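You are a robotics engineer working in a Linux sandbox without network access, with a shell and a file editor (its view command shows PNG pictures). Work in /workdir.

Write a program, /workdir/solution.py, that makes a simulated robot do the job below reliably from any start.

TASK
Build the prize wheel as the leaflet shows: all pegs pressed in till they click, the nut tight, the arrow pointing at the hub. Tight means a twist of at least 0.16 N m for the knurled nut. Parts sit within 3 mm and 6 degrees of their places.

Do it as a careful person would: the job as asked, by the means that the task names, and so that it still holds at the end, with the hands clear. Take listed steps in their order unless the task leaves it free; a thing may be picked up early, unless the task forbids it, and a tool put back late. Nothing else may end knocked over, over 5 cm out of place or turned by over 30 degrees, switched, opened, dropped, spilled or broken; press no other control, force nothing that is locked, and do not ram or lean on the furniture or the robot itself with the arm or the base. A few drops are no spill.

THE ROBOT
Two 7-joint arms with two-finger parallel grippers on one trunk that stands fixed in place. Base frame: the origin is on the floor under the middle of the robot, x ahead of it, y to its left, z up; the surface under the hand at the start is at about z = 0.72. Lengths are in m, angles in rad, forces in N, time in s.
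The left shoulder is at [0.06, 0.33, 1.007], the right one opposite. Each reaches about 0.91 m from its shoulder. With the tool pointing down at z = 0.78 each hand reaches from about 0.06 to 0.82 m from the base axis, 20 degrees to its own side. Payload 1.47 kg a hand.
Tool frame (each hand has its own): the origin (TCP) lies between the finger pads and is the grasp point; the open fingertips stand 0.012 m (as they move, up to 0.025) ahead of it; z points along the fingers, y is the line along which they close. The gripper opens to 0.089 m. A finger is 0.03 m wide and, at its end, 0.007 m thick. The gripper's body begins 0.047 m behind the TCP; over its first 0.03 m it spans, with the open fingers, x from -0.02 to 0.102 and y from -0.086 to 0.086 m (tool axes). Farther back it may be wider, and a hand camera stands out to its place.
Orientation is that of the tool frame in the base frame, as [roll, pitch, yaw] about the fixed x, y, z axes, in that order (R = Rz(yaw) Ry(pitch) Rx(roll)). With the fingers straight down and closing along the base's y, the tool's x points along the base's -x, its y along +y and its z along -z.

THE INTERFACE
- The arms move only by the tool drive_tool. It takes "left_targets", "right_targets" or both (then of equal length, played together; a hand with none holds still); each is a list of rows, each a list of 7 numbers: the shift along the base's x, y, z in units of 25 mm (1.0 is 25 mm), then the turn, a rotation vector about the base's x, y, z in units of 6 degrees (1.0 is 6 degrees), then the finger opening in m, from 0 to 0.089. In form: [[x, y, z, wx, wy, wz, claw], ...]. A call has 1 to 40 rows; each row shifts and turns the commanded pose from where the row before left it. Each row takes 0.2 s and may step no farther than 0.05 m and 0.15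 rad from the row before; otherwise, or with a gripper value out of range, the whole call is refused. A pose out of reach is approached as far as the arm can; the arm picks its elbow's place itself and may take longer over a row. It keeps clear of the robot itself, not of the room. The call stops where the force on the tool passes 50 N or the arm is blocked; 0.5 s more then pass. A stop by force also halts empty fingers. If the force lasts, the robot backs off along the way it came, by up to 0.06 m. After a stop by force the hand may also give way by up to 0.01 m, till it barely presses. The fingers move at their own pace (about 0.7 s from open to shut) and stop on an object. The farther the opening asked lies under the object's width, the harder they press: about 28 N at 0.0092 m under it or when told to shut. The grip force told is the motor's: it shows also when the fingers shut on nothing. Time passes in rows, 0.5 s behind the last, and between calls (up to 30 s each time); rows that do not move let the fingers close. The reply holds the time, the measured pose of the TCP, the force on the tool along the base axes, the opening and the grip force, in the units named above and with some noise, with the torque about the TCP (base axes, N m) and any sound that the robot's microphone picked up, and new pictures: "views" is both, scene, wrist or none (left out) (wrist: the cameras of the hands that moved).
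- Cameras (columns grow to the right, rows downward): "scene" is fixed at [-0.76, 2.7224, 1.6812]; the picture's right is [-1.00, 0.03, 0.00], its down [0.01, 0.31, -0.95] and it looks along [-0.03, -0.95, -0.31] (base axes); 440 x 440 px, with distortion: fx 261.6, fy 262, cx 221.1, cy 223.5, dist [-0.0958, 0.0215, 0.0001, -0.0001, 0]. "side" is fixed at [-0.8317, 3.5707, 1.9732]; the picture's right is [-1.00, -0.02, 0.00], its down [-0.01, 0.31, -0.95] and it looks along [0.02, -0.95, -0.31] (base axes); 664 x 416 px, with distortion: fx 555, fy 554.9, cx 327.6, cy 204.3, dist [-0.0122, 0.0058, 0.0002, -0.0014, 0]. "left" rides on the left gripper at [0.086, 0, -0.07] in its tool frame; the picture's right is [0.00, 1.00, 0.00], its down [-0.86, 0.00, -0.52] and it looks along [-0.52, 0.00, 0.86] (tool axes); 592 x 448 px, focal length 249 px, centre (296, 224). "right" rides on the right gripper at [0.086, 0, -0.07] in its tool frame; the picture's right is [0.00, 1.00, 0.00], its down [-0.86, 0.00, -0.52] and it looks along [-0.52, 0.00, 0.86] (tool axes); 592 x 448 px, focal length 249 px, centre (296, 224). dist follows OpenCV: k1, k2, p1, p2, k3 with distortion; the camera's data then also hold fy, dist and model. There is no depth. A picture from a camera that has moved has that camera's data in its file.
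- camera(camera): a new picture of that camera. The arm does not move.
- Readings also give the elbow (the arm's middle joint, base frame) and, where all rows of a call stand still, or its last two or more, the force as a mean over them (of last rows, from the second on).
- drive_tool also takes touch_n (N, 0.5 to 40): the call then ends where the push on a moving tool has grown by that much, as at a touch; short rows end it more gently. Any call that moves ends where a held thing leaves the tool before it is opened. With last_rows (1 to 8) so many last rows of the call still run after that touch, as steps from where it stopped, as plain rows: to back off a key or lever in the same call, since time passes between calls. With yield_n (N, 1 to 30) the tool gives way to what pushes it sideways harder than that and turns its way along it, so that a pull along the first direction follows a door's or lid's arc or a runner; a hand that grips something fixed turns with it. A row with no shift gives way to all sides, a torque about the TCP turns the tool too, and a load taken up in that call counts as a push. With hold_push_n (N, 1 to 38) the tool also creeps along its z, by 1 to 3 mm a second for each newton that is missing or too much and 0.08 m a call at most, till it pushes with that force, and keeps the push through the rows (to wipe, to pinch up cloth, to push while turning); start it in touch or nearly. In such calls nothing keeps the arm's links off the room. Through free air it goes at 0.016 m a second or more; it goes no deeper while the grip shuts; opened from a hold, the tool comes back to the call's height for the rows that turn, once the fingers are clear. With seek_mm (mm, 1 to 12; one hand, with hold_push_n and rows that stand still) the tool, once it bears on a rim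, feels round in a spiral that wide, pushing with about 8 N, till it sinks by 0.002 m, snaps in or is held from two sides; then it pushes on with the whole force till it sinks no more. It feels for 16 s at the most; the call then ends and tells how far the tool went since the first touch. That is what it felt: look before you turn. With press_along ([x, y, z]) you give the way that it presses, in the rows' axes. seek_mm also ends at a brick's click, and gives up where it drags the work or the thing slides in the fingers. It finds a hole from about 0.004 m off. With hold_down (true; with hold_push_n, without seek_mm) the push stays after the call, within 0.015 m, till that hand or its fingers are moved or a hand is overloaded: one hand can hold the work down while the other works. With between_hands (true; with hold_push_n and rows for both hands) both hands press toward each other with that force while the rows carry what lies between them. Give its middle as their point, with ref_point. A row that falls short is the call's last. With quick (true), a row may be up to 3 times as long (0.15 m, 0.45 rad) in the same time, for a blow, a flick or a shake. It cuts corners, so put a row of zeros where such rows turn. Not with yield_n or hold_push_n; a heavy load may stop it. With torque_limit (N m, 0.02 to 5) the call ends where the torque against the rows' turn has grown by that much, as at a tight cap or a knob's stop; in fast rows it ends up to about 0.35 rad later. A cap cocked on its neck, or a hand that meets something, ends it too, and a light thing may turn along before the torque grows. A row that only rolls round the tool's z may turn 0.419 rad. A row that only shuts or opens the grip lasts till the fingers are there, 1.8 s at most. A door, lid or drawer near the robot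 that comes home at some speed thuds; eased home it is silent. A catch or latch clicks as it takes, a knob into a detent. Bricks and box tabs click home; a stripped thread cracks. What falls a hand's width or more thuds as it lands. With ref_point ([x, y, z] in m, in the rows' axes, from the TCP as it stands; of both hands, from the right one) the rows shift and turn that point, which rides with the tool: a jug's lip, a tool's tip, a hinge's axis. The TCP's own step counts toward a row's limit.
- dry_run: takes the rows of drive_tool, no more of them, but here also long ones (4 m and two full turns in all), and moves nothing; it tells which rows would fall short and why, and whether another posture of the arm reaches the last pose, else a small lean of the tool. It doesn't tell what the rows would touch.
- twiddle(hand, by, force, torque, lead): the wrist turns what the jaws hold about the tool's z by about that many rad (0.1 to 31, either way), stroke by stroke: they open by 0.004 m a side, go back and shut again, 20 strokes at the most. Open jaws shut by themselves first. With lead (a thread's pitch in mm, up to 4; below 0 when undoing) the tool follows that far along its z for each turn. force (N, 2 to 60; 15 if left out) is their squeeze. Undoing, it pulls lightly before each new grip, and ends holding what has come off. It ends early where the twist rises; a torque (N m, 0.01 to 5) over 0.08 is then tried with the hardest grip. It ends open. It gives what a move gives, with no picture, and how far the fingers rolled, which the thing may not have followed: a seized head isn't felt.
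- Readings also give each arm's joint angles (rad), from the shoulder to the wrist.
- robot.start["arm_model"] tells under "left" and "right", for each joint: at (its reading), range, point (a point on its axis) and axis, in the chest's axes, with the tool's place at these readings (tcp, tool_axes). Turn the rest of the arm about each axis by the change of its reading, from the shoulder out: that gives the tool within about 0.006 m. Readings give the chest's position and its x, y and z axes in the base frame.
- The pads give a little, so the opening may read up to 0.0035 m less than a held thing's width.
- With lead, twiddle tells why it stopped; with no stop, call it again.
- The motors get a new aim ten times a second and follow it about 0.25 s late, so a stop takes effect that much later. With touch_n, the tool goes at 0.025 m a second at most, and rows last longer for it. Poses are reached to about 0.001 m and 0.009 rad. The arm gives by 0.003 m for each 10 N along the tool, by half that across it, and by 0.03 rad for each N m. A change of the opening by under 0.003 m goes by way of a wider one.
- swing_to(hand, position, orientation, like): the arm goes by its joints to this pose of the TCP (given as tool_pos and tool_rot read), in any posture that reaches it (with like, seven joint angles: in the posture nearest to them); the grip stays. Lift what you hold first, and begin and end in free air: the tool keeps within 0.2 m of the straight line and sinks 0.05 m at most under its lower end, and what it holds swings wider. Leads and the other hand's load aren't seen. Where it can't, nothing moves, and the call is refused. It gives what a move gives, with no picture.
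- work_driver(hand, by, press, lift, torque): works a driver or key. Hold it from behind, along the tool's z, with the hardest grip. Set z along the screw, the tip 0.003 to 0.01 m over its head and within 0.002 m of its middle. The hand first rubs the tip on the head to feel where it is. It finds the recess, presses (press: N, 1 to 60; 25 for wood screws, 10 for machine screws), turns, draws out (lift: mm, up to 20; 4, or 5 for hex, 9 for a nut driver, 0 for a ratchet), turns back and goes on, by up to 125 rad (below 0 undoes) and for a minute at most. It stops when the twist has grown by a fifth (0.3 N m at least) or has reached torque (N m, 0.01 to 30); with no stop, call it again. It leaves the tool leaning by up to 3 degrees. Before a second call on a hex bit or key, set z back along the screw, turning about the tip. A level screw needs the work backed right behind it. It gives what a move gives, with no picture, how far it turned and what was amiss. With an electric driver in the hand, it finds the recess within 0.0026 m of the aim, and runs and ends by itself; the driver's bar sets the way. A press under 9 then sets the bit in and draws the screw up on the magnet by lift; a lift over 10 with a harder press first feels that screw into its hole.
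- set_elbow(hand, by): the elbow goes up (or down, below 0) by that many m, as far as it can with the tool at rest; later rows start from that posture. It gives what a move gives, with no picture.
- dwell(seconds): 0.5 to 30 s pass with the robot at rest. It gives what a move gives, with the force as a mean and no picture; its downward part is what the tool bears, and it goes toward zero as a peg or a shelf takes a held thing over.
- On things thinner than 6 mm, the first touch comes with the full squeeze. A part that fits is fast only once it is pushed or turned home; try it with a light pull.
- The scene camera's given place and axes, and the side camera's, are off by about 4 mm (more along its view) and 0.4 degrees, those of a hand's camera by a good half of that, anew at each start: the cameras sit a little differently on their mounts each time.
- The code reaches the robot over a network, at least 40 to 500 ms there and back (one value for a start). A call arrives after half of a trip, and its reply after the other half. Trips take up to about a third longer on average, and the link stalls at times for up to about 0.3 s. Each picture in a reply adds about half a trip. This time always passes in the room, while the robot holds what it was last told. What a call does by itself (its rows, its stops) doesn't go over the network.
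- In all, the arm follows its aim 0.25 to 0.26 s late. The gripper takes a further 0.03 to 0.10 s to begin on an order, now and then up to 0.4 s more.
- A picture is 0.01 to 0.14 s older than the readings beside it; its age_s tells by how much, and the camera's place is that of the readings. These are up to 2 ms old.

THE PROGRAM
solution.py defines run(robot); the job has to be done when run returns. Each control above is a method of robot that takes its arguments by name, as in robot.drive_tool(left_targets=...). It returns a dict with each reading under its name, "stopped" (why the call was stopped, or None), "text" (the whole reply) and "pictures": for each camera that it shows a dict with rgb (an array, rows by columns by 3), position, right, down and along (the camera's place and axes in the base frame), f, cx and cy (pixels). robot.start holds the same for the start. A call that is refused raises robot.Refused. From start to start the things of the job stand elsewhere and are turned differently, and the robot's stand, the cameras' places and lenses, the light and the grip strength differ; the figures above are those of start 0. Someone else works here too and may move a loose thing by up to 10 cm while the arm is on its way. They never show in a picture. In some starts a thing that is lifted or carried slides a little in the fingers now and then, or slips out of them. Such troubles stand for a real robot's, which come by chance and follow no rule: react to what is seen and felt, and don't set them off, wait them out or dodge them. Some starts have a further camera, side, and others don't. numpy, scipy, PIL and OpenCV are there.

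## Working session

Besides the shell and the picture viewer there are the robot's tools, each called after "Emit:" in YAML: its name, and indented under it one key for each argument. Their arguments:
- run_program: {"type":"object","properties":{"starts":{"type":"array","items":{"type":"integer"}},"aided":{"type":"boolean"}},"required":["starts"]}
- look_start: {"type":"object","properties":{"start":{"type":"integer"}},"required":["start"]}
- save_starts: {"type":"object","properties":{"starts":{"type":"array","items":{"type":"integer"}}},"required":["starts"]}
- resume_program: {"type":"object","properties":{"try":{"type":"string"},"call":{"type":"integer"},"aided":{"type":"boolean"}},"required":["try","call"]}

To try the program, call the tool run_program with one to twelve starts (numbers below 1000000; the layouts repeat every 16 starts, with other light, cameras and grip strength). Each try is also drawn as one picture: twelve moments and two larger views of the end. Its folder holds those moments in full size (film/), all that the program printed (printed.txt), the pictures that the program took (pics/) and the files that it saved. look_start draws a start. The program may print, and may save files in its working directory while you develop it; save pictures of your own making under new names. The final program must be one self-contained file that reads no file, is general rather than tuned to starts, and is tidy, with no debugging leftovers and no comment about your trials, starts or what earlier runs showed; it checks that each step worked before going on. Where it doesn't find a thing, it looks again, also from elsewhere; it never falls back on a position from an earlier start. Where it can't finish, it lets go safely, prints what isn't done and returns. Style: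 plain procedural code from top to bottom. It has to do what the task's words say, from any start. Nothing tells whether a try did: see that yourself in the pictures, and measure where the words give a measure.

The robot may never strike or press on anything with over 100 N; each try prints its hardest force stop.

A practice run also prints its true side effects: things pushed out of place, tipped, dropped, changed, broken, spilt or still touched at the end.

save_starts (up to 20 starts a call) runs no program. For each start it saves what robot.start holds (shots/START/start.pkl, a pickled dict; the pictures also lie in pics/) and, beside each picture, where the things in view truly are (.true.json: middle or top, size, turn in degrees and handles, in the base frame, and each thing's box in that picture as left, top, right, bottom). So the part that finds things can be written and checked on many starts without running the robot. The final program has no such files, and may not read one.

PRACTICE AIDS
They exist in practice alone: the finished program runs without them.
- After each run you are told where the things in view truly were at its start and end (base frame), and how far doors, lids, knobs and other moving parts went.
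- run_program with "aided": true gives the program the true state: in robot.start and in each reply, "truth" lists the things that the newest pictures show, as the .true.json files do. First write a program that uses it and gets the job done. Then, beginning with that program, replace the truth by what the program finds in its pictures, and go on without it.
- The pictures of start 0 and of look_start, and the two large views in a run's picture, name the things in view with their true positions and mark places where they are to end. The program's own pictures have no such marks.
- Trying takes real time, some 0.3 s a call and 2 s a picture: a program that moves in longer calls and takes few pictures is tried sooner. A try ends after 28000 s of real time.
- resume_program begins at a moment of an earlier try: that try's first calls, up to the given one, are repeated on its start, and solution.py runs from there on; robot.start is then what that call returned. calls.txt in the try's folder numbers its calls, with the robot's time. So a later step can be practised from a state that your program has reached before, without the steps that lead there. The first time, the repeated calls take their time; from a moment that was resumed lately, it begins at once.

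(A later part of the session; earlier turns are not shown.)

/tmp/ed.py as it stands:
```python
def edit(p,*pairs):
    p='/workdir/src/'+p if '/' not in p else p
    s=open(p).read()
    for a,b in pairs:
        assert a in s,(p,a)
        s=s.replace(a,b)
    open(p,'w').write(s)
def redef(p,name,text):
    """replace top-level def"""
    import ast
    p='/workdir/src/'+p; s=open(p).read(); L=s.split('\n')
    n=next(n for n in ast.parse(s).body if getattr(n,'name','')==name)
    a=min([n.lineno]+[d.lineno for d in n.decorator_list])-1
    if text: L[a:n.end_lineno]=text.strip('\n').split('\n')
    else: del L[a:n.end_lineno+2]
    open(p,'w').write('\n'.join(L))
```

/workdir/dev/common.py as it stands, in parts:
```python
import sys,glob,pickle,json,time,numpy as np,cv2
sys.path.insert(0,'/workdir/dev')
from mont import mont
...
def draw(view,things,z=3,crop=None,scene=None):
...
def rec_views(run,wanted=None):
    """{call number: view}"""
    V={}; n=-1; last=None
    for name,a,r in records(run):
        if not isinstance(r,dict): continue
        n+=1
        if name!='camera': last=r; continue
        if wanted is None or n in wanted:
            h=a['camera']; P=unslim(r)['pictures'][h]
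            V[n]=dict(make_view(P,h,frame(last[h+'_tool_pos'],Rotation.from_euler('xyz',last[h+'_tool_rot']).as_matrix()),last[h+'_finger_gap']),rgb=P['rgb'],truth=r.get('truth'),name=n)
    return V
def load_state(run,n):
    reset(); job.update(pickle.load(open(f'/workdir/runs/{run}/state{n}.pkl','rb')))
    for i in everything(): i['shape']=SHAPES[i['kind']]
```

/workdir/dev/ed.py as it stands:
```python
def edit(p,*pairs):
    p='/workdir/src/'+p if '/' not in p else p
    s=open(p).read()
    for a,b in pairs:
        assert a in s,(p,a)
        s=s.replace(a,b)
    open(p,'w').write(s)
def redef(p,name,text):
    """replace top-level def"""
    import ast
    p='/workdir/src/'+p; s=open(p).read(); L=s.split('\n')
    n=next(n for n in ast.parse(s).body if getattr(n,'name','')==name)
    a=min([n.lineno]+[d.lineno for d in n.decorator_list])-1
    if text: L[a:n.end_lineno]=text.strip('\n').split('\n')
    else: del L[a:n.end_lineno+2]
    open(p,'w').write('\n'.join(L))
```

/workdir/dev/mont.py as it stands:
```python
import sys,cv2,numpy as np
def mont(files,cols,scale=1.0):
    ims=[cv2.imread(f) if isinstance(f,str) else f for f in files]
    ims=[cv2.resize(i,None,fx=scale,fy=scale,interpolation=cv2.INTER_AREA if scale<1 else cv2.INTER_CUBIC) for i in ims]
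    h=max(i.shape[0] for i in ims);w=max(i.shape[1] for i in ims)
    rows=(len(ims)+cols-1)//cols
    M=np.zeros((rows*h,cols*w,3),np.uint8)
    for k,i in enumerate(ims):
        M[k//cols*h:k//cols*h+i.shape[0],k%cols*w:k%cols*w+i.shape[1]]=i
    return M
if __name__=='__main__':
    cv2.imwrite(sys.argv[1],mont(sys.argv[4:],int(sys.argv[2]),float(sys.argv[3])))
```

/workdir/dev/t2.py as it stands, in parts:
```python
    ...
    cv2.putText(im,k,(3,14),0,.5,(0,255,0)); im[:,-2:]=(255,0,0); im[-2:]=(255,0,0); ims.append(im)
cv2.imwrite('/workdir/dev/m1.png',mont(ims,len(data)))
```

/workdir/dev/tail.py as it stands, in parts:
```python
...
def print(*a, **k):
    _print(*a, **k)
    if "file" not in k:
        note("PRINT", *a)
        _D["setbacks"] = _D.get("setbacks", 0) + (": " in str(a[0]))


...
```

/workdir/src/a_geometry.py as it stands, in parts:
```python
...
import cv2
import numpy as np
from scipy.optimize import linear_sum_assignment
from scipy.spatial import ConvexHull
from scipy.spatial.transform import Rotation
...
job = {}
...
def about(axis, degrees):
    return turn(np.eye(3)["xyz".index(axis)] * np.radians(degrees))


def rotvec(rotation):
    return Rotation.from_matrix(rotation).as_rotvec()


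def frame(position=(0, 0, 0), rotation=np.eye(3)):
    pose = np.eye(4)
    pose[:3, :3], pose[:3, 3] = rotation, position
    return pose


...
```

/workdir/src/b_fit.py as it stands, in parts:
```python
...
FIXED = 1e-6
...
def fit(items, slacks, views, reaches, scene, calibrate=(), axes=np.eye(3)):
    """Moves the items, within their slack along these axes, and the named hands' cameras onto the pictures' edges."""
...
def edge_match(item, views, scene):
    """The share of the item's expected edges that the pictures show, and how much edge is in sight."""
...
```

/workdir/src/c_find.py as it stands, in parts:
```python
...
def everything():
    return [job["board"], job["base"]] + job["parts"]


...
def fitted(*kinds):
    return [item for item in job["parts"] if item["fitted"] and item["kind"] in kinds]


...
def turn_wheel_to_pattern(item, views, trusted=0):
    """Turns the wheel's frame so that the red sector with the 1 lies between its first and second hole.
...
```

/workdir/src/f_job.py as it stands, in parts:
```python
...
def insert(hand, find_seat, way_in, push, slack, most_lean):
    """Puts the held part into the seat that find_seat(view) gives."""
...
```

```bash
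cd /workdir && sed -i 's/    V={}; n=-1; last=None/    V={}; n=-1; last=None\n    if "mount" not in job: reset()/' dev/common.py && python /tmp/a.py
```

```text
1 46 min score 0.08 ['220:0.53/351 -0.2,2.6 y0.0 b-0.2', '222:0.24/117 -0.2,2.6 y0.0 b-0.2', '228:0.16/428 -0.2,2.6 y0.0 b-0.2', '245:0.21/451 -0.2,2.6 y1.0 b-0.2', '247:0.25/166 -0.2,2.6 y1.0 b-0.2', '254:0.19/423 -0.2,2.6 y1.0 b-0.2', '272:0.17/437 -0.2,2.6 y2.0 b-0.2', '276:0.13/161 -0.2,2.6 y2.0 b-0.2', '282:0.08/398 -0.2,2.6 y2.0 b-0.2', '294:0.16/422 -0.2,2.6 y2.0 b-0.2', '296:0.11/173 -0.2,2.6 y2.0 b-0.2', '302:0.11/393 -0.2,2.6 y2.0 b-0.2', '311:0.15/405 -1.2,2.6 y5.0 b-0.2', '322:0.14/397 -1.2,2.6 y6.0 b-0.2', '332:0.17/375 -1.2,2.6 y7.0 b-0.2', '343:0.16/386 -1.2,2.6 y8.0 b-0.2', '359:0.25/357 -1.2,2.6 y9.0 b-0.2', '361:0.20/377 -1.2,2.6 y9.0 b-0.2', '363:0.19/513 -1.2,2.6 y9.0 b-0.2', '365:0.20/577 -1.2,2.6 y9.0 b-0.2', '369:0.21/193 -1.2,2.6 y9.0 b-0.2', '375:0.18/455 -1.2,2.6 y9.0 b-0.2', '392:0.18/519 -0.2,2.6 y8.0 b-0.2', '394:0.20/220 -0.2,2.6 y8.0 b-0.2', '399:0.21/411 -0.2,2.6 y8.0 b-0.2', '415:0.18/464 -0.2,2.6 y7.0 b-0.2', '417:0.24/232 -0.2,2.6 y7.0 b-0.2', '423:0.17/374 -0.2,2.6 y7.0 b-0.2', '434:0.18/443 -0.2,2.6 y6.0 b-0.2', '437:0.26/352 -0.2,2.6 y6.0 b-0.2', '439:0.19/373 -0.2,2.6 y6.0 b-0.2', '441:0.22/505 -0.2,2.6 y6.0 b-0.2', '443:0.18/567 -0.2,2.6 y6.0 b-0.2']
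3 49 min score 0.06 ['190:0.61/262 0.6,0.7 y-1.0 b0.1', '238:0.61/468 -1.6,0.1 y-0.5 b-0.0', '270:0.09/306 -0.5,-0.8 y-4.4 b-0.0', '281:0.08/312 -0.5,-0.8 y-9.4 b-0.0', '292:0.09/307 -0.5,-0.8 y-10.4 b-0.0', '303:0.09/304 -0.5,-0.8 y-11.4 b-0.0', '318:0.14/578 -0.5,-0.8 y-10.4 b-0.0', '320:0.14/431 -0.5,-0.8 y-10.4 b-0.0', '322:0.13/738 -0.5,-0.8 y-10.4 b-0.0', '324:0.14/499 -0.5,-0.8 y-10.4 b-0.0', '326:0.11/297 -0.5,-0.8 y-10.4 b-0.0', '331:0.06/269 -0.5,-0.8 y-10.4 b-0.0', '348:0.10/359 -0.5,-0.8 y-10.4 b-0.0', '357:0.10/427 -0.5,-0.8 y-10.4 b0.1', '370:0.09/558 -0.5,-0.8 y-8.4 b0.1', '372:0.13/671 -0.5,-0.8 y-8.4 b0.1', '374:0.12/605 -0.5,-0.8 y-8.4 b0.1', '376:0.10/516 -0.5,-0.8 y-8.4 b0.1', '378:0.12/699 -0.5,-0.8 y-8.4 b0.1', '380:0.11/701 -0.5,-0.8 y-8.4 b0.1', '382:0.11/535 -0.5,-0.8 y-8.4 b0.1', '384:0.12/607 -0.5,-0.8 y-8.4 b0.1', '386:0.13/668 -0.5,-0.8 y-8.4 b0.1', '388:0.13/691 -0.5,-0.8 y-8.4 b0.1', '390:0.13/642 -0.5,-0.8 y-8.4 b0.1', '392:0.12/616 -0.5,-0.8 y-8.4 b0.1', '394:0.13/682 -0.5,-0.8 y-8.4 b0.1', '397:0.15/421 -0.5,-0.8 y-8.4 b0.1', '399:0.13/571 -0.5,-0.8 y-8.4 b0.1', '401:0.13/572 -0.5,-0.8 y-8.4 b0.1', '403:0.14/597 -0.5,-0.8 y-8.4 b0.1']
6 30 min score 0.13 ['118:0.73/233 -0.6,-1.4 y1.1 b0.1', '242:0.37/311 0.2,1.5 y0.7 b-0.1', '244:0.20/364 0.2,1.5 y0.7 b-0.1', '246:0.15/197 0.2,1.5 y0.7 b-0.1', '253:0.13/396 0.2,1.5 y0.7 b-0.1', '265:0.13/397 0.2,0.5 y2.7 b-0.1', '287:0.18/460 0.2,0.5 y8.7 b-0.1', '289:0.21/454 0.2,0.5 y8.7 b-0.1', '291:0.18/466 0.2,0.5 y8.7 b-0.1', '293:0.19/508 0.2,0.5 y8.7 b-0.1', '295:0.19/610 0.2,0.5 y8.7 b-0.1', '297:0.19/572 0.2,0.5 y8.7 b-0.1', '299:0.19/511 0.2,0.5 y8.7 b-0.1', '301:0.18/447 0.2,0.5 y8.7 b-0.1', '303:0.19/453 0.2,0.5 y8.7 b-0.1', '305:0.21/501 0.2,0.5 y8.7 b-0.1', '307:0.19/508 0.2,0.5 y8.7 b-0.1',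 '309:0.21/460 0.2,0.5 y8.7 b-0.1', '311:0.20/469 0.2,0.5 y8.7 b-0.1']
9 59 min score 0.08 ['224:0.69/394 0.4,1.4 y0.4 b0.5', '226:0.27/365 0.4,1.4 y0.4 b0.5', '228:0.29/366 0.4,1.4 y0.4 b0.5', '230:0.28/415 0.4,1.4 y0.4 b0.5', '240:0.27/309 0.4,1.4 y0.4 b0.5', '256:0.26/323 0.4,1.4 y-0.6 b0.5', '258:0.26/358 0.4,1.4 y-0.6 b0.5', '265:0.23/466 0.4,1.4 y-0.6 b0.5', '273:0.22/518 0.4,1.4 y0.4 b0.5', '275:0.26/258 0.4,1.4 y0.4 b0.5', '281:0.21/414 0.4,1.4 y0.4 b0.5', '289:0.21/441 0.4,1.4 y0.4 b0.5', '291:0.21/408 0.4,1.4 y0.4 b0.5', '297:0.25/462 0.4,1.4 y0.4 b0.5', '307:0.21/445 0.4,1.4 y7.4 b0.5', '318:0.19/458 0.4,1.4 y6.4 b0.5', '341:0.22/516 0.4,1.4 y8.4 b0.5', '343:0.22/431 0.4,1.4 y8.4 b0.5', '345:0.26/394 0.4,1.4 y8.4 b0.5', '347:0.28/333 0.4,1.4 y8.4 b0.5', '349:0.34/327 0.1,0.8 y2.2 b0.5', '351:0.19/342 0.1,0.8 y2.2 b0.5', '353:0.12/395 0.1,0.8 y2.2 b0.5', '355:0.13/421 0.1,0.8 y2.2 b0.5', '357:0.11/414 0.1,0.8 y2.2 b0.5', '360:0.08/147 0.1,0.8 y2.2 b0.5', '366:0.10/513 0.1,0.8 y2.2 b0.5', '374:0.09/531 0.1,1.8 y0.2 b0.5', '385:0.11/504 0.1,1.8 y3.2 b0.5', '393:0.11/502 0.1,0.8 y5.2 b0.5', '395:0.14/347 0.1,0.8 y5.2 b0.5', '397:0.14/394 0.1,0.8 y5.2 b0.5', '399:0.16/383 0.1,0.8 y5.2 b0.5', '401:0.15/415 0.1,0.8 y5.2 b0.5', '404:0.16/314 0.1,0.8 y5.2 b0.5', '406:0.14/347 0.1,0.8 y5.2 b0.5', '408:0.09/436 0.1,0.8 y5.2 b0.5', '410:0.15/447 0.1,0.8 y5.2 b0.5', '412:0.18/398 0.1,0.8 y5.2 b0.5', '414:0.11/427 0.1,0.8 y5.2 b0.5', '416:0.09/399 0.1,0.8 y5.2 b0.5', '418:0.12/410 0.1,0.8 y5.2 b0.5', '424:0.23/228 0.1,0.8 y5.2 b0.5', '426:0.14/384 0.1,0.8 y5.2 b0.5', '428:0.13/355 0.1,0.8 y5.2 b0.5', '430:0.15/397 0.1,0.8 y5.2 b0.5']
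```

```bash
cd /workdir && cat > /tmp/b.py <<'EOF'
import sys,os,re; sys.path.insert(0,'/workdir/dev')
from common import *
import common
load_state('012_start1',220); v=rec_views('012_start1',(228,))[228]
job['held']=None; w=fitted('wheel')[0]; print(w['pose'][:3,3],[ (t['centre'],t['yaw']) for t in v['truth'] if 'numb' in t['name']])
others=[i for i in everything() if i['kind'] not in('wheel','peg')]
for dy in (0,0.0026,-0.003):
  for reaches in ((8,5,3,2,2),(16,12,8,5,3,2,2)):
    s=dict(w,pose=frame((0.565,0.035+dy,0.764),about('z',-90))); turn_wheel_to_pattern(s,[v],60); y0=np.degrees(rotvec(s['pose'][:3,:3])[2]); t0=time.time()
    fit([s],[(.002,.002,FIXED,FIXED,FIXED,.1)],[v],reaches,others); print(dy,y0,s['pose'][:3,3],np.degrees(rotvec(s['pose'][:3,:3])[2]),edge_match(s,[v],others),time.time()-t0)
cv2.imwrite('/workdir/dev/m1.png',draw(v,[s],2,scene=others)[:700])
EOF
python /tmp/b.py
```

```text
[0.5655 0.0353 0.764 ] [([0.565, 0.035, 0.78], -89.0)]
0 -88.49999999999997 [0.5656 0.035  0.764 ] -89.59762836245899 (np.float64(0.6590023769319895), np.float64(385.88902776753616)) 0.05856823921203613
0 -88.49999999999997 [0.5656 0.035  0.764 ] -89.60141110376368 (np.float64(0.6592851267753764), np.float64(386.81737526036767)) 0.0713963508605957
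0.0026 -88.49999999999997 [0.5656 0.035  0.764 ] -89.60036014000593 (np.float64(0.6589253489242652), np.float64(385.883569788049)) 0.05061221122741699
0.0026 -88.49999999999997 [0.5656 0.035  0.764 ] -89.60326873030583 (np.float64(0.6603628387685397), np.float64(386.81515885587726)) 0.0687108039855957
-0.003 -88.49999999999997 [0.5656 0.035  0.764 ] -89.60730210064119 (np.float64(0.6583682818180004), np.float64(386.82507621296656)) 0.049256324768066406
-0.003 -88.49999999999997 [0.5656 0.035  0.764 ] -89.60667576748153 (np.float64(0.658810034920492), np.float64(386.8253986342111)) 0.07266783714294434
```

```bash
cd /workdir/dev && python - <<'EOF'
from ed import *
redef('a_geometry.py','inverse','')
edit('a_geometry.py',('import numpy as np\n','import numpy as np\nfrom numpy.linalg import inv as inverse\n'))
EOF
cat >> common.py <<'EOF'
_load_state=load_state
def load_state(run,n):
    _load_state(run,n)
    for i in everything():
        u,_,vt=np.linalg.svd(i['pose'][:3,:3]); i['pose'][:3,:3]=u@vt
EOF
python /tmp/a.py | cut -c1-900
```

```text
1 44 min score 0.5 ['294:0.63/343 0.6,-0.0 y0.9 b-0.0', '369:0.53/136 0.2,0.9 y-1.4 b-0.3', '399:0.56/425 1.1,-0.4 y-0.9 b0.3', '417:0.59/243 0.7,1.2 y0.4 b-0.3', '423:0.50/426 1.2,-0.1 y-0.9 b-0.4', '434:0.53/479 1.4,-0.4 y0.2 b-0.2', '441:0.66/437 1.0,0.2 y1.0 b-0.1']
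3 49 min score 0.51 ['190:0.61/262 0.6,0.7 y-1.0 b0.1', '245:0.73/217 -0.1,2.2 y-0.3 b0.1', '247:0.63/223 -0.2,1.9 y-0.3 b0.0', '326:0.56/126 -0.3,0.9 y-1.3 b0.4', '331:0.54/427 -0.5,-0.2 y1.0 b0.1', '397:0.72/258 0.3,1.8 y0.3 b0.1']
6 30 min score 0.56 ['118:0.73/233 -0.6,-1.4 y1.1 b0.1', '246:0.56/107 1.0,0.6 y17.2 b-0.2', '265:0.67/341 0.9,-1.1 y-0.6 b-0.3', '287:0.65/349 0.3,-1.4 y-0.7 b-0.3', '289:0.67/354 -0.3,-1.2 y-0.9 b-0.2', '293:0.69/370 0.9,-1.1 y-0.1 b-0.4', '299:0.70/376 1.1,-1.0 y-0.0 b-0.3']
9 58 min score 0.49 ['258:0.49/325 1.2,0.8 y-0.1 b0.1', '265:0.59/451 1.0,0.2 y0.9 b0.1', '275:0.53/258 1.3,0.8 y0.4 b0.1', '291:0.51/398 1.4,0.6 y-0.7 b0.1', '343:0.63/445 1.3,0.5 y0.2 b-0.1', '347:0.68/351 1.4,1.2 y0.1 b0.0', '349:0.73/333 1.8,1.2 y0.3 b0.0', '351:0.73/334 1.7,0.9 y0.3 b0.1', '353:0.68/351 1.4,1.2 y0.1 b0.1', '355:0.73/417 1.4,0.9 y0.2 b0.2', '357:0.62/449 1.3,0.9 y0.1 b-0.2', '374:0.52/549 0.4,1.4 y0.1 b0.0', '399:0.60/389 0.9,1.3 y-0.5 b-0.2']
```

```bash
cd /workdir && wc -l src/*.py dev/*.py && cat src/a_geometry.py src/b_fit.py
```

```text
   182 src/a_geometry.py
   167 src/b_fit.py
   335 src/c_find.py
   277 src/d_plan.py
   176 src/e_move.py
   522 src/f_job.py
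    17 dev/build.py
    12 dev/cal0.py
    64 dev/common.py
    16 dev/ed.py
   125 dev/geo.py
    18 dev/kin.py
    48 dev/lib0.py
    77 dev/lib1.py
    18 dev/lint.py
    11 dev/list.py
    36 dev/meas.py
    53 dev/meas2.py
    24 dev/meas3.py
    12 dev/mont.py
    14 dev/t1.py
    52 dev/t2.py
    19 dev/t3.py
    11 dev/t4.py
    21 dev/t5.py
   116 dev/tail.py
  2423 total
"""Builds the prize wheel: bush, wheel, nut, eight pegs, post, arrow.

The hand cameras find every part by fitting its shape to the pictures. A small planner picks the hand and the grasp, and
sets a part down in between where it has to be stood up or passed on. Lengths are in m, those of shapes in mm.
"""
from functools import cache

import cv2
import numpy as np
from numpy.linalg import inv as inverse
from scipy.optimize import linear_sum_assignment
from scipy.spatial import ConvexHull
from scipy.spatial.transform import Rotation

HANDS = ("right", "left")
SIDE = {"right": -1, "left": 1}
UP = np.array([0.0, 0.0, 1.0])
FINGERS_DOWN = np.diag([1.0, -1.0, -1.0])
LENS = np.array([0.086, 0.0, -0.07])
WIDE_OPEN = 0.089

job = {}


# ---------------------------------------------------------------- frames and shapes

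def turn(vector):
    return Rotation.from_rotvec(vector).as_matrix()


def about(axis, degrees):
    return turn(np.eye(3)["xyz".index(axis)] * np.radians(degrees))


def rotvec(rotation):
    return Rotation.from_matrix(rotation).as_rotvec()


def frame(position=(0, 0, 0), rotation=np.eye(3)):
    pose = np.eye(4)
    pose[:3, :3], pose[:3, 3] = rotation, position
    return pose


def carry(pose, points):
    return np.asarray(points) @ pose[:3, :3].T + pose[:3, 3]


def shifted(pose, shift):
    return frame(pose[:3, 3] + shift, pose[:3, :3])


def length(vectors):
    return np.linalg.norm(vectors, axis=-1)


def wrap(angle):
    return (angle + np.pi) % (2 * np.pi) - np.pi


def tilt(pose):
    return np.degrees(np.arccos(np.clip(pose[2, 2], -1, 1)))


def ring(radius, z, x=0, y=0, count=24):
    angle = np.arange(count) * 2 * np.pi / count
    return np.c_[x + radius * np.cos(angle), y + radius * np.sin(angle), np.full(count, z)]


def rect(x0, x1, y0, y1, z):
    return np.array([[x0, y0, z], [x1, y0, z], [x1, y1, z], [x0, y1, z]], float)


def solid(*loops):
    """The convex body round these points: its corners, planes and edges."""
    corners = np.vstack(loops) / 1000
    hull = ConvexHull(corners)
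    planes, edges = hull.equations, []
    for i, triangle in enumerate(hull.simplices):
        for k, j in enumerate(hull.neighbors[i]):
            if j > i and planes[i, :3] @ planes[j, :3] < 0.99999:
                a, b = np.delete(triangle, k)
                edges.append((corners[a], corners[b], planes[i, :3], planes[j, :3]))
    middle = (corners.min(0) + corners.max(0)) / 2
    return dict(corners=corners, planes=np.unique(planes.round(7), axis=0), edges=edges, middle=middle,
                radius=length(corners - middle).max())


def lathe(profile, x=0, y=0, count=24):
    return solid(*[ring(radius, z, x, y, count) for radius, z in profile])


def box(x0, x1, y0, y1, z0, z1):
    return solid(rect(x0, x1, y0, y1, z0), rect(x0, x1, y0, y1, z1))


def mouth(loop, facing=1):
    """The edges of a hole's mouth in a face that looks up or down."""
    return [(a / 1000, b / 1000, UP * facing, UP * facing) for a, b in zip(loop, np.roll(loop, -1, 0))]


def shape(solids, mouths=(), spacing=1.5):
    """Convex bodies with points along all edges that a camera may see."""
    rows = []
    for edges in [body["edges"] for body in solids] + list(mouths):
        for a, b, one, other in edges:
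            span = length(b - a) * 1000
            count = max(1, round(span / (spacing if span < 100 else 12)))
            sharp = not 0.75 <= one @ other <= 0.99999
            rows += [[*(a + (b - a) * (i + 0.5) / count), *((b - a) / count), *one, *other, sharp] for i in range(count)]
    rows = np.array(rows)
    corners = np.vstack([body["corners"] for body in solids])
    middle = (corners.min(0) + corners.max(0)) / 2
    return dict(solids=solids, points=rows[:, :3], runs=rows[:, 3:6], one=rows[:, 6:9], other=rows[:, 9:12],
                sharp=rows[:, 12] > 0, corners=corners, middle=middle, radius=length(corners - middle).max())


def washer(radius, height, bore):
    return shape([lathe([(radius, -height / 2), (radius, height / 2)], count=32)],
                 [mouth(ring(bore, height / 2)), mouth(ring(bore, -height / 2), -1)])


def fingertip(gap):
    """How far the fingertips stand ahead of the TCP at this opening."""
    return np.sqrt(0.055 ** 2 - (gap / 2 - 0.009) ** 2) - 0.03004


def finger_solids(gap):
    """Both fingers with their links, in the tool frame."""
    half, tip, solids = gap * 500, fingertip(gap) * 1000, []
    for side in (1, -1):
        def section(x, near, far, z):
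            return rect(-x, x, side * near, side * far, z)
        solids.append(solid(section(15, half, half + 7, tip), section(16, half, half + 17, tip - 40)))
        solids.append(solid(section(16, half, half + 17, tip - 40), section(17, half + 4, half + 38, tip - 56),
                            section(17, 10, half + 40, tip - 68), section(17, 10, 48, -98)))
    return solids


HOLDERS = [(x, y) for x in (-135, -80, -25, 30) for y in (-155, -210)]
POST_HOLDER = (-120, -280)
AXLE_X, SOCKET_X, PEG_CIRCLE = -45, 77, 76
PLATE_EDGE = ((3, 0), (1.5, 0.4), (0.4, 1.5), (0, 3), (0, 17), (0.4, 18.5), (1.5, 19.6), (3, 20))
HOLES = ring(PEG_CIRCLE, 10, count=8)

SHAPES = {
    "board": shape([box(-170, 170, -380, 380, -12, 0), box(-135, -105, -295, -265, 0, 12)]
                   + [lathe([(10, 0), (10, 8)], x, y) for x, y in HOLDERS],
                   [mouth(rect(-130, -110, -290, -270, 12))] + [mouth(ring(4.35, 8, x, y)) for x, y in HOLDERS]),
    "base": shape([solid(*[rect(-145 + d, 100 - d, -100 + d, 100 - d, z) for d, z in PLATE_EDGE]),
                   lathe([(5, 20), (5, 66)], AXLE_X), lathe([(4, 66), (4, 78), (3, 79)], AXLE_X),
                   box(SOCKET_X - 16, SOCKET_X + 16, -16, 16, 20, 34)],
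                  [mouth(rect(SOCKET_X - 9.5, SOCKET_X + 9.5, -9.5, 9.5, 34))]),
    "bush": washer(13.7, 12, 5.6),
    "nut": washer(14.7, 14, 4.3),
    "wheel": shape([lathe([(90, 0), (90, 10)], count=72), lathe([(18, 10), (18, 32)], count=32)],
                   [mouth(ring(5.1, 32))] + [mouth(ring(3.65, 10, x, y, 16)) for x, y, _ in HOLES]
                   + [mouth(np.array([inner, outer]))[:1] for inner, outer in zip(ring(22, 10, count=8), ring(66, 10, count=8))],
                   spacing=2),
    "peg": shape([lathe([(2.7, 0), (3.4, 1), (3.4, 9)], count=16),
                  lathe([(6.2, 9), (6.2, 31), (5.4, 34.2), (3.6, 36.2), (1.1, 37.2)], count=16)]),
    "post": shape([box(-9, 9, -9, 9, 0, 62), box(-4.5, 4.5, -4.5, 4.5, 62, 74)]),
    "arrow": shape([box(-11, 11, -11, 11, 0, 14), box(11, 38, -4.8, 4.8, 0, 5),
                    solid([(x, y, z) for x, y in ((38, -13), (38, 13), (64, 0)) for z in (0, 5)])],
                   [mouth(rect(-4.75, 4.75, -4.75, 4.75, 14)), mouth(rect(-4.75, 4.75, -4.75, 4.75, 0), -1)]),
}
SHAPES["base"].update(middle=np.array([AXLE_X / 1000, 0, 0.04]), radius=0.185)


def thing(kind, pose):
    return dict(kind=kind, shape=SHAPES[kind], pose=pose.copy(), fitted=False)


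def middle_of(item):
    return carry(item["pose"], item["shape"]["middle"])


def excerpt(item, point, radius):
    """The item with only those of its edges that lie near this point, seen from above."""
    near = length((carry(item["pose"], item["shape"]["points"]) - point)[:, :2]) < radius
    edges = {key: item["shape"][key][near] for key in ("points", "runs", "one", "other", "sharp")}
    return dict(item, shape=dict(item["shape"], **edges))


# ---------------------------------------------------------------- fitting shapes to pictures

FIXED = 1e-6
ON_ITS_FACE = (0.01, 0.01, FIXED, FIXED, FIXED, 0.3)
ANY_WAY = (0.01, 0.01, 0.01, 0.3, 0.3, 0.3)
MOUNT_PLAY = np.array([0.003] * 3 + [0.006] * 3)


def nudged(pose, step, pivot):
    """The pose shifted by step[:3] and turned about the pivot by step[3:]."""
    spin = turn(step[3:])
    return frame(pivot + step[:3] + spin @ (pose[:3, 3] - pivot), spin @ pose[:3, :3])


def camera_of(view):
    error = job["mount"][view["hand"]]
    return view["pose"] @ frame(error[:3], turn(error[3:]))


def project(view, camera, points):
    local = (points - camera[:3, 3]) @ camera[:3, :3]
    return local[..., :2] / local[..., 2:].clip(1e-3) * view["f"] + view["centre"], local


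def sample(image, pixels):
    """The image's values at these pixels, zero outside it."""
    flat = np.asarray(pixels, np.float32).reshape(-1, 2)
    table = np.zeros((len(flat) // 4096 + 1, min(len(flat) + 1, 4096), 2), np.float32)
    table.reshape(-1, 2)[:len(flat)] = flat
    values = cv2.remap(image, table, None, cv2.INTER_LINEAR).reshape(-1, *image.shape[2:])
    return values[:len(flat)].reshape(np.shape(pixels)[:-1] + image.shape[2:])


def make_view(picture, hand, tool, gap):
    """A picture with its camera, and the part of it that the gripper leaves free."""
    left, _, right = np.linalg.svd(np.c_[picture["right"], picture["down"], picture["along"]])
    view = dict(hand=hand, tool=tool, gap=gap, pose=frame(picture["position"], left @ right), f=picture["f"],
                centre=np.array([picture["cx"], picture["cy"]]) - 0.5,
                image=cv2.GaussianBlur(np.asarray(picture["rgb"], np.float32), (0, 0), 0.6))
    blocked = np.ones(view["image"].shape[:2], np.uint8)
    blocked[4:-45, 4:-4] = 0
    view["inside"] = 1 - blocked.astype(np.float32)
    for body in finger_solids(gap):
        pixels = project(view, camera_of(view), carry(tool, body["corners"]))[0]
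        cv2.fillConvexPoly(blocked, cv2.convexHull(pixels.round().astype(np.int32)), 1)
    view["free"] = 1 - cv2.dilate(blocked, np.ones((9, 9), np.uint8)).astype(np.float32)
    return view


def hidden(points, eye, solids):
    """Which points these bodies hide from the eye, all in the bodies' frame."""
    covered, rays = np.zeros(len(points), bool), eye - points
    spans = length(rays)
    for body in solids:
        offsets = body["middle"] - points
        near = (offsets ** 2).sum(1) - ((offsets * rays).sum(1) / spans) ** 2 < body["radius"] ** 2
        if near.any():
            normals = body["planes"][:, :3]
            start, rate = points[near] @ normals.T + body["planes"][:, 3] + 0.0002, rays[near] @ normals.T
            cross = -start / np.where(np.abs(rate) < 1e-12, 1e-12, rate)
            covered[near] |= np.where(rate < 0, cross, 0).max(1).clip(0) < np.where(rate >= 0, cross, 1).min(1)
    return covered


def in_sight(item, points, view, camera, scene):
    """Which of the item's points neither the gripper nor another thing hides."""
    pixels, local = project(view, camera, points)
    seen = sample(view["free"], pixels) > 0.99
    if item is job.get("held"):
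        between = np.abs(carry(inverse(view["tool"]), points)[:, 1]) < view["gap"] / 2 - 0.0008
        seen |= between & (sample(view["inside"], pixels) > 0.99)
    seen &= local[:, 2] > 0.02
    middle, eye = middle_of(item), camera[:3, 3]
    ray = (eye - middle) / length(eye - middle)
    for other in scene:
        offset = middle_of(other) - middle
        span = other["shape"]["radius"] + item["shape"]["radius"]
        if other is not item and seen.any() and offset @ offset - max(offset @ ray, 0) ** 2 < span ** 2:
            back = inverse(other["pose"])
            seen[seen] = ~hidden(carry(back, points[seen]), carry(back, eye), other["shape"]["solids"])
    return seen


def outline(item, view, camera, scene):
    """The item's edges as this view should show them: points, pixels, outward normals and lengths in pixels."""
    model, pose = item["shape"], item["pose"]
    eye = carry(inverse(pose), camera[:3, 3])
    rays = eye - model["points"]
    one, other = (rays * model["one"]).sum(1) > 0, (rays * model["other"]).sum(1) > 0
    index = np.flatnonzero((one != other) | (one & model["sharp"]))
    index = index[~hidden(model["points"][index], eye, model["solids"])]
    index = index[in_sight(item, carry(pose, model["points"][index]), view, camera, scene)]
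    points = carry(pose, model["points"][index])
    pixels, local = project(view, camera, points)
    along = project(view, camera, points + model["runs"][index] @ pose[:3, :3].T)[0] - pixels
    spans = length(along) + 1e-9
    normals = along[:, ::-1] * (1, -1) / spans[:, None]
    outward = project(view, camera, points + 0.0005 * (model["one"] + model["other"])[index] @ pose[:3, :3].T)[0] - pixels
    normals *= np.where((outward * normals).sum(1) < 0, -1, 1)[:, None]
    return dict(points=points, pixels=pixels, local=local, normals=normals, weights=np.minimum(spans, 3) / 3,
                rim=(one != other)[index])


def nearest_edges(view, line, reach):
    """How far along each normal the picture has its edge, and how clear that edge is, from 0 to 1."""
    steps = np.arange(-reach - 1.5, reach + 1.6, 0.5)
    profile = sample(view["image"], line["pixels"][:, None] + steps[:, None] * line["normals"][:, None])
    contrast, steps = length(profile[:, 4:] - profile[:, :-4]), steps[2:-2]
    peak = (contrast[:, 1:-1] >= contrast[:, :-2]) & (contrast[:, 1:-1] >= contrast[:, 2:])
    best = (np.sqrt(contrast[:, 1:-1]) * peak * np.exp(-0.5 * (steps[1:-1] / (0.7 * reach)) ** 2)).argmax(1)
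    row = np.arange(len(best))
    a, b, c = contrast[row, best], contrast[row, best + 1], contrast[row, best + 2]
    between = (0.25 * (a - c) / np.minimum(a - 2 * b + c, -1e-6)).clip(-0.5, 0.5)
    return steps[best + 1] + between, peak[row, best] * b ** 2 / (b ** 2 + 144)


def fit(items, slacks, views, reaches, scene, calibrate=(), axes=np.eye(3)):
    """Moves the items, within their slack along these axes, and the named hands' cameras onto the pictures' edges."""
    size = 6 * (len(items) + len(calibrate))
    prior, both = np.zeros((size, size)), np.kron(np.eye(2), axes)
    for k, slack in enumerate(slacks):
        prior[6 * k:6 * k + 6, 6 * k:6 * k + 6] = both @ np.diag(np.array(slack) ** -2) @ both.T
    for k in range(len(items), size // 6):
        prior[6 * k:6 * k + 6, 6 * k:6 * k + 6] = np.diag(MOUNT_PLAY ** -2)
    total = np.concatenate([np.zeros(6 * len(items))] + [job["mount"][hand] for hand in calibrate])
    for reach in reaches:
        slopes, misses, weights = [np.zeros((0, size))], [[]], [[]]
        for view in views:
            camera = camera_of(view)
            for k, item in enumerate(items):
                line = outline(item, view, camera, scene)
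                if not len(line["points"]):
                    continue
                miss, clear = nearest_edges(view, line, reach)
                local, normals = line["local"], line["normals"]
                pull = np.c_[normals, -(normals * local[:, :2]).sum(1) / local[:, 2]] * view["f"] / local[:, 2:]
                world, slope = pull @ camera[:3, :3].T, np.zeros((len(miss), size))
                slope[:, 6 * k:6 * k + 6] = np.c_[world, np.cross(line["points"] - middle_of(item), world)]
                if view["hand"] in calibrate:
                    at = 6 * (len(items) + calibrate.index(view["hand"]))
                    slope[:, at:at + 6] = -np.c_[pull, np.cross(local, pull)]
                slopes.append(slope)
                misses.append(miss)
                weights.append(line["weights"] * clear)
        slopes, misses, weights, step = np.vstack(slopes), np.concatenate(misses), np.concatenate(weights), np.zeros(size)
        for _ in range(4):
            weighted = slopes.T * (weights / (1 + ((misses - slopes @ step) / (0.2 * reach)) ** 2))
            step = np.linalg.solve(weighted @ slopes + prior, weighted @ misses - prior @ total)
        total += step
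        for k, item in enumerate(items):
            item["pose"] = nudged(item["pose"], step[6 * k:6 * k + 6], middle_of(item))
        for k, hand in enumerate(calibrate, len(items)):
            job["mount"][hand] = total[6 * k:6 * k + 6].copy()


def edge_match(item, views, scene):
    """The share of the item's expected edges that the pictures show, and how much edge is in sight."""
    found = expected = 0.0
    for view in views:
        line = outline(item, view, camera_of(view), scene)
        if len(line["points"]):
            miss, clear = nearest_edges(view, line, 2)
            found += (line["weights"] * clear * np.exp(-0.5 * (miss / 0.7) ** 2)).sum()
            expected += line["weights"].sum()
    return found / max(expected, 1e-9), expected
```

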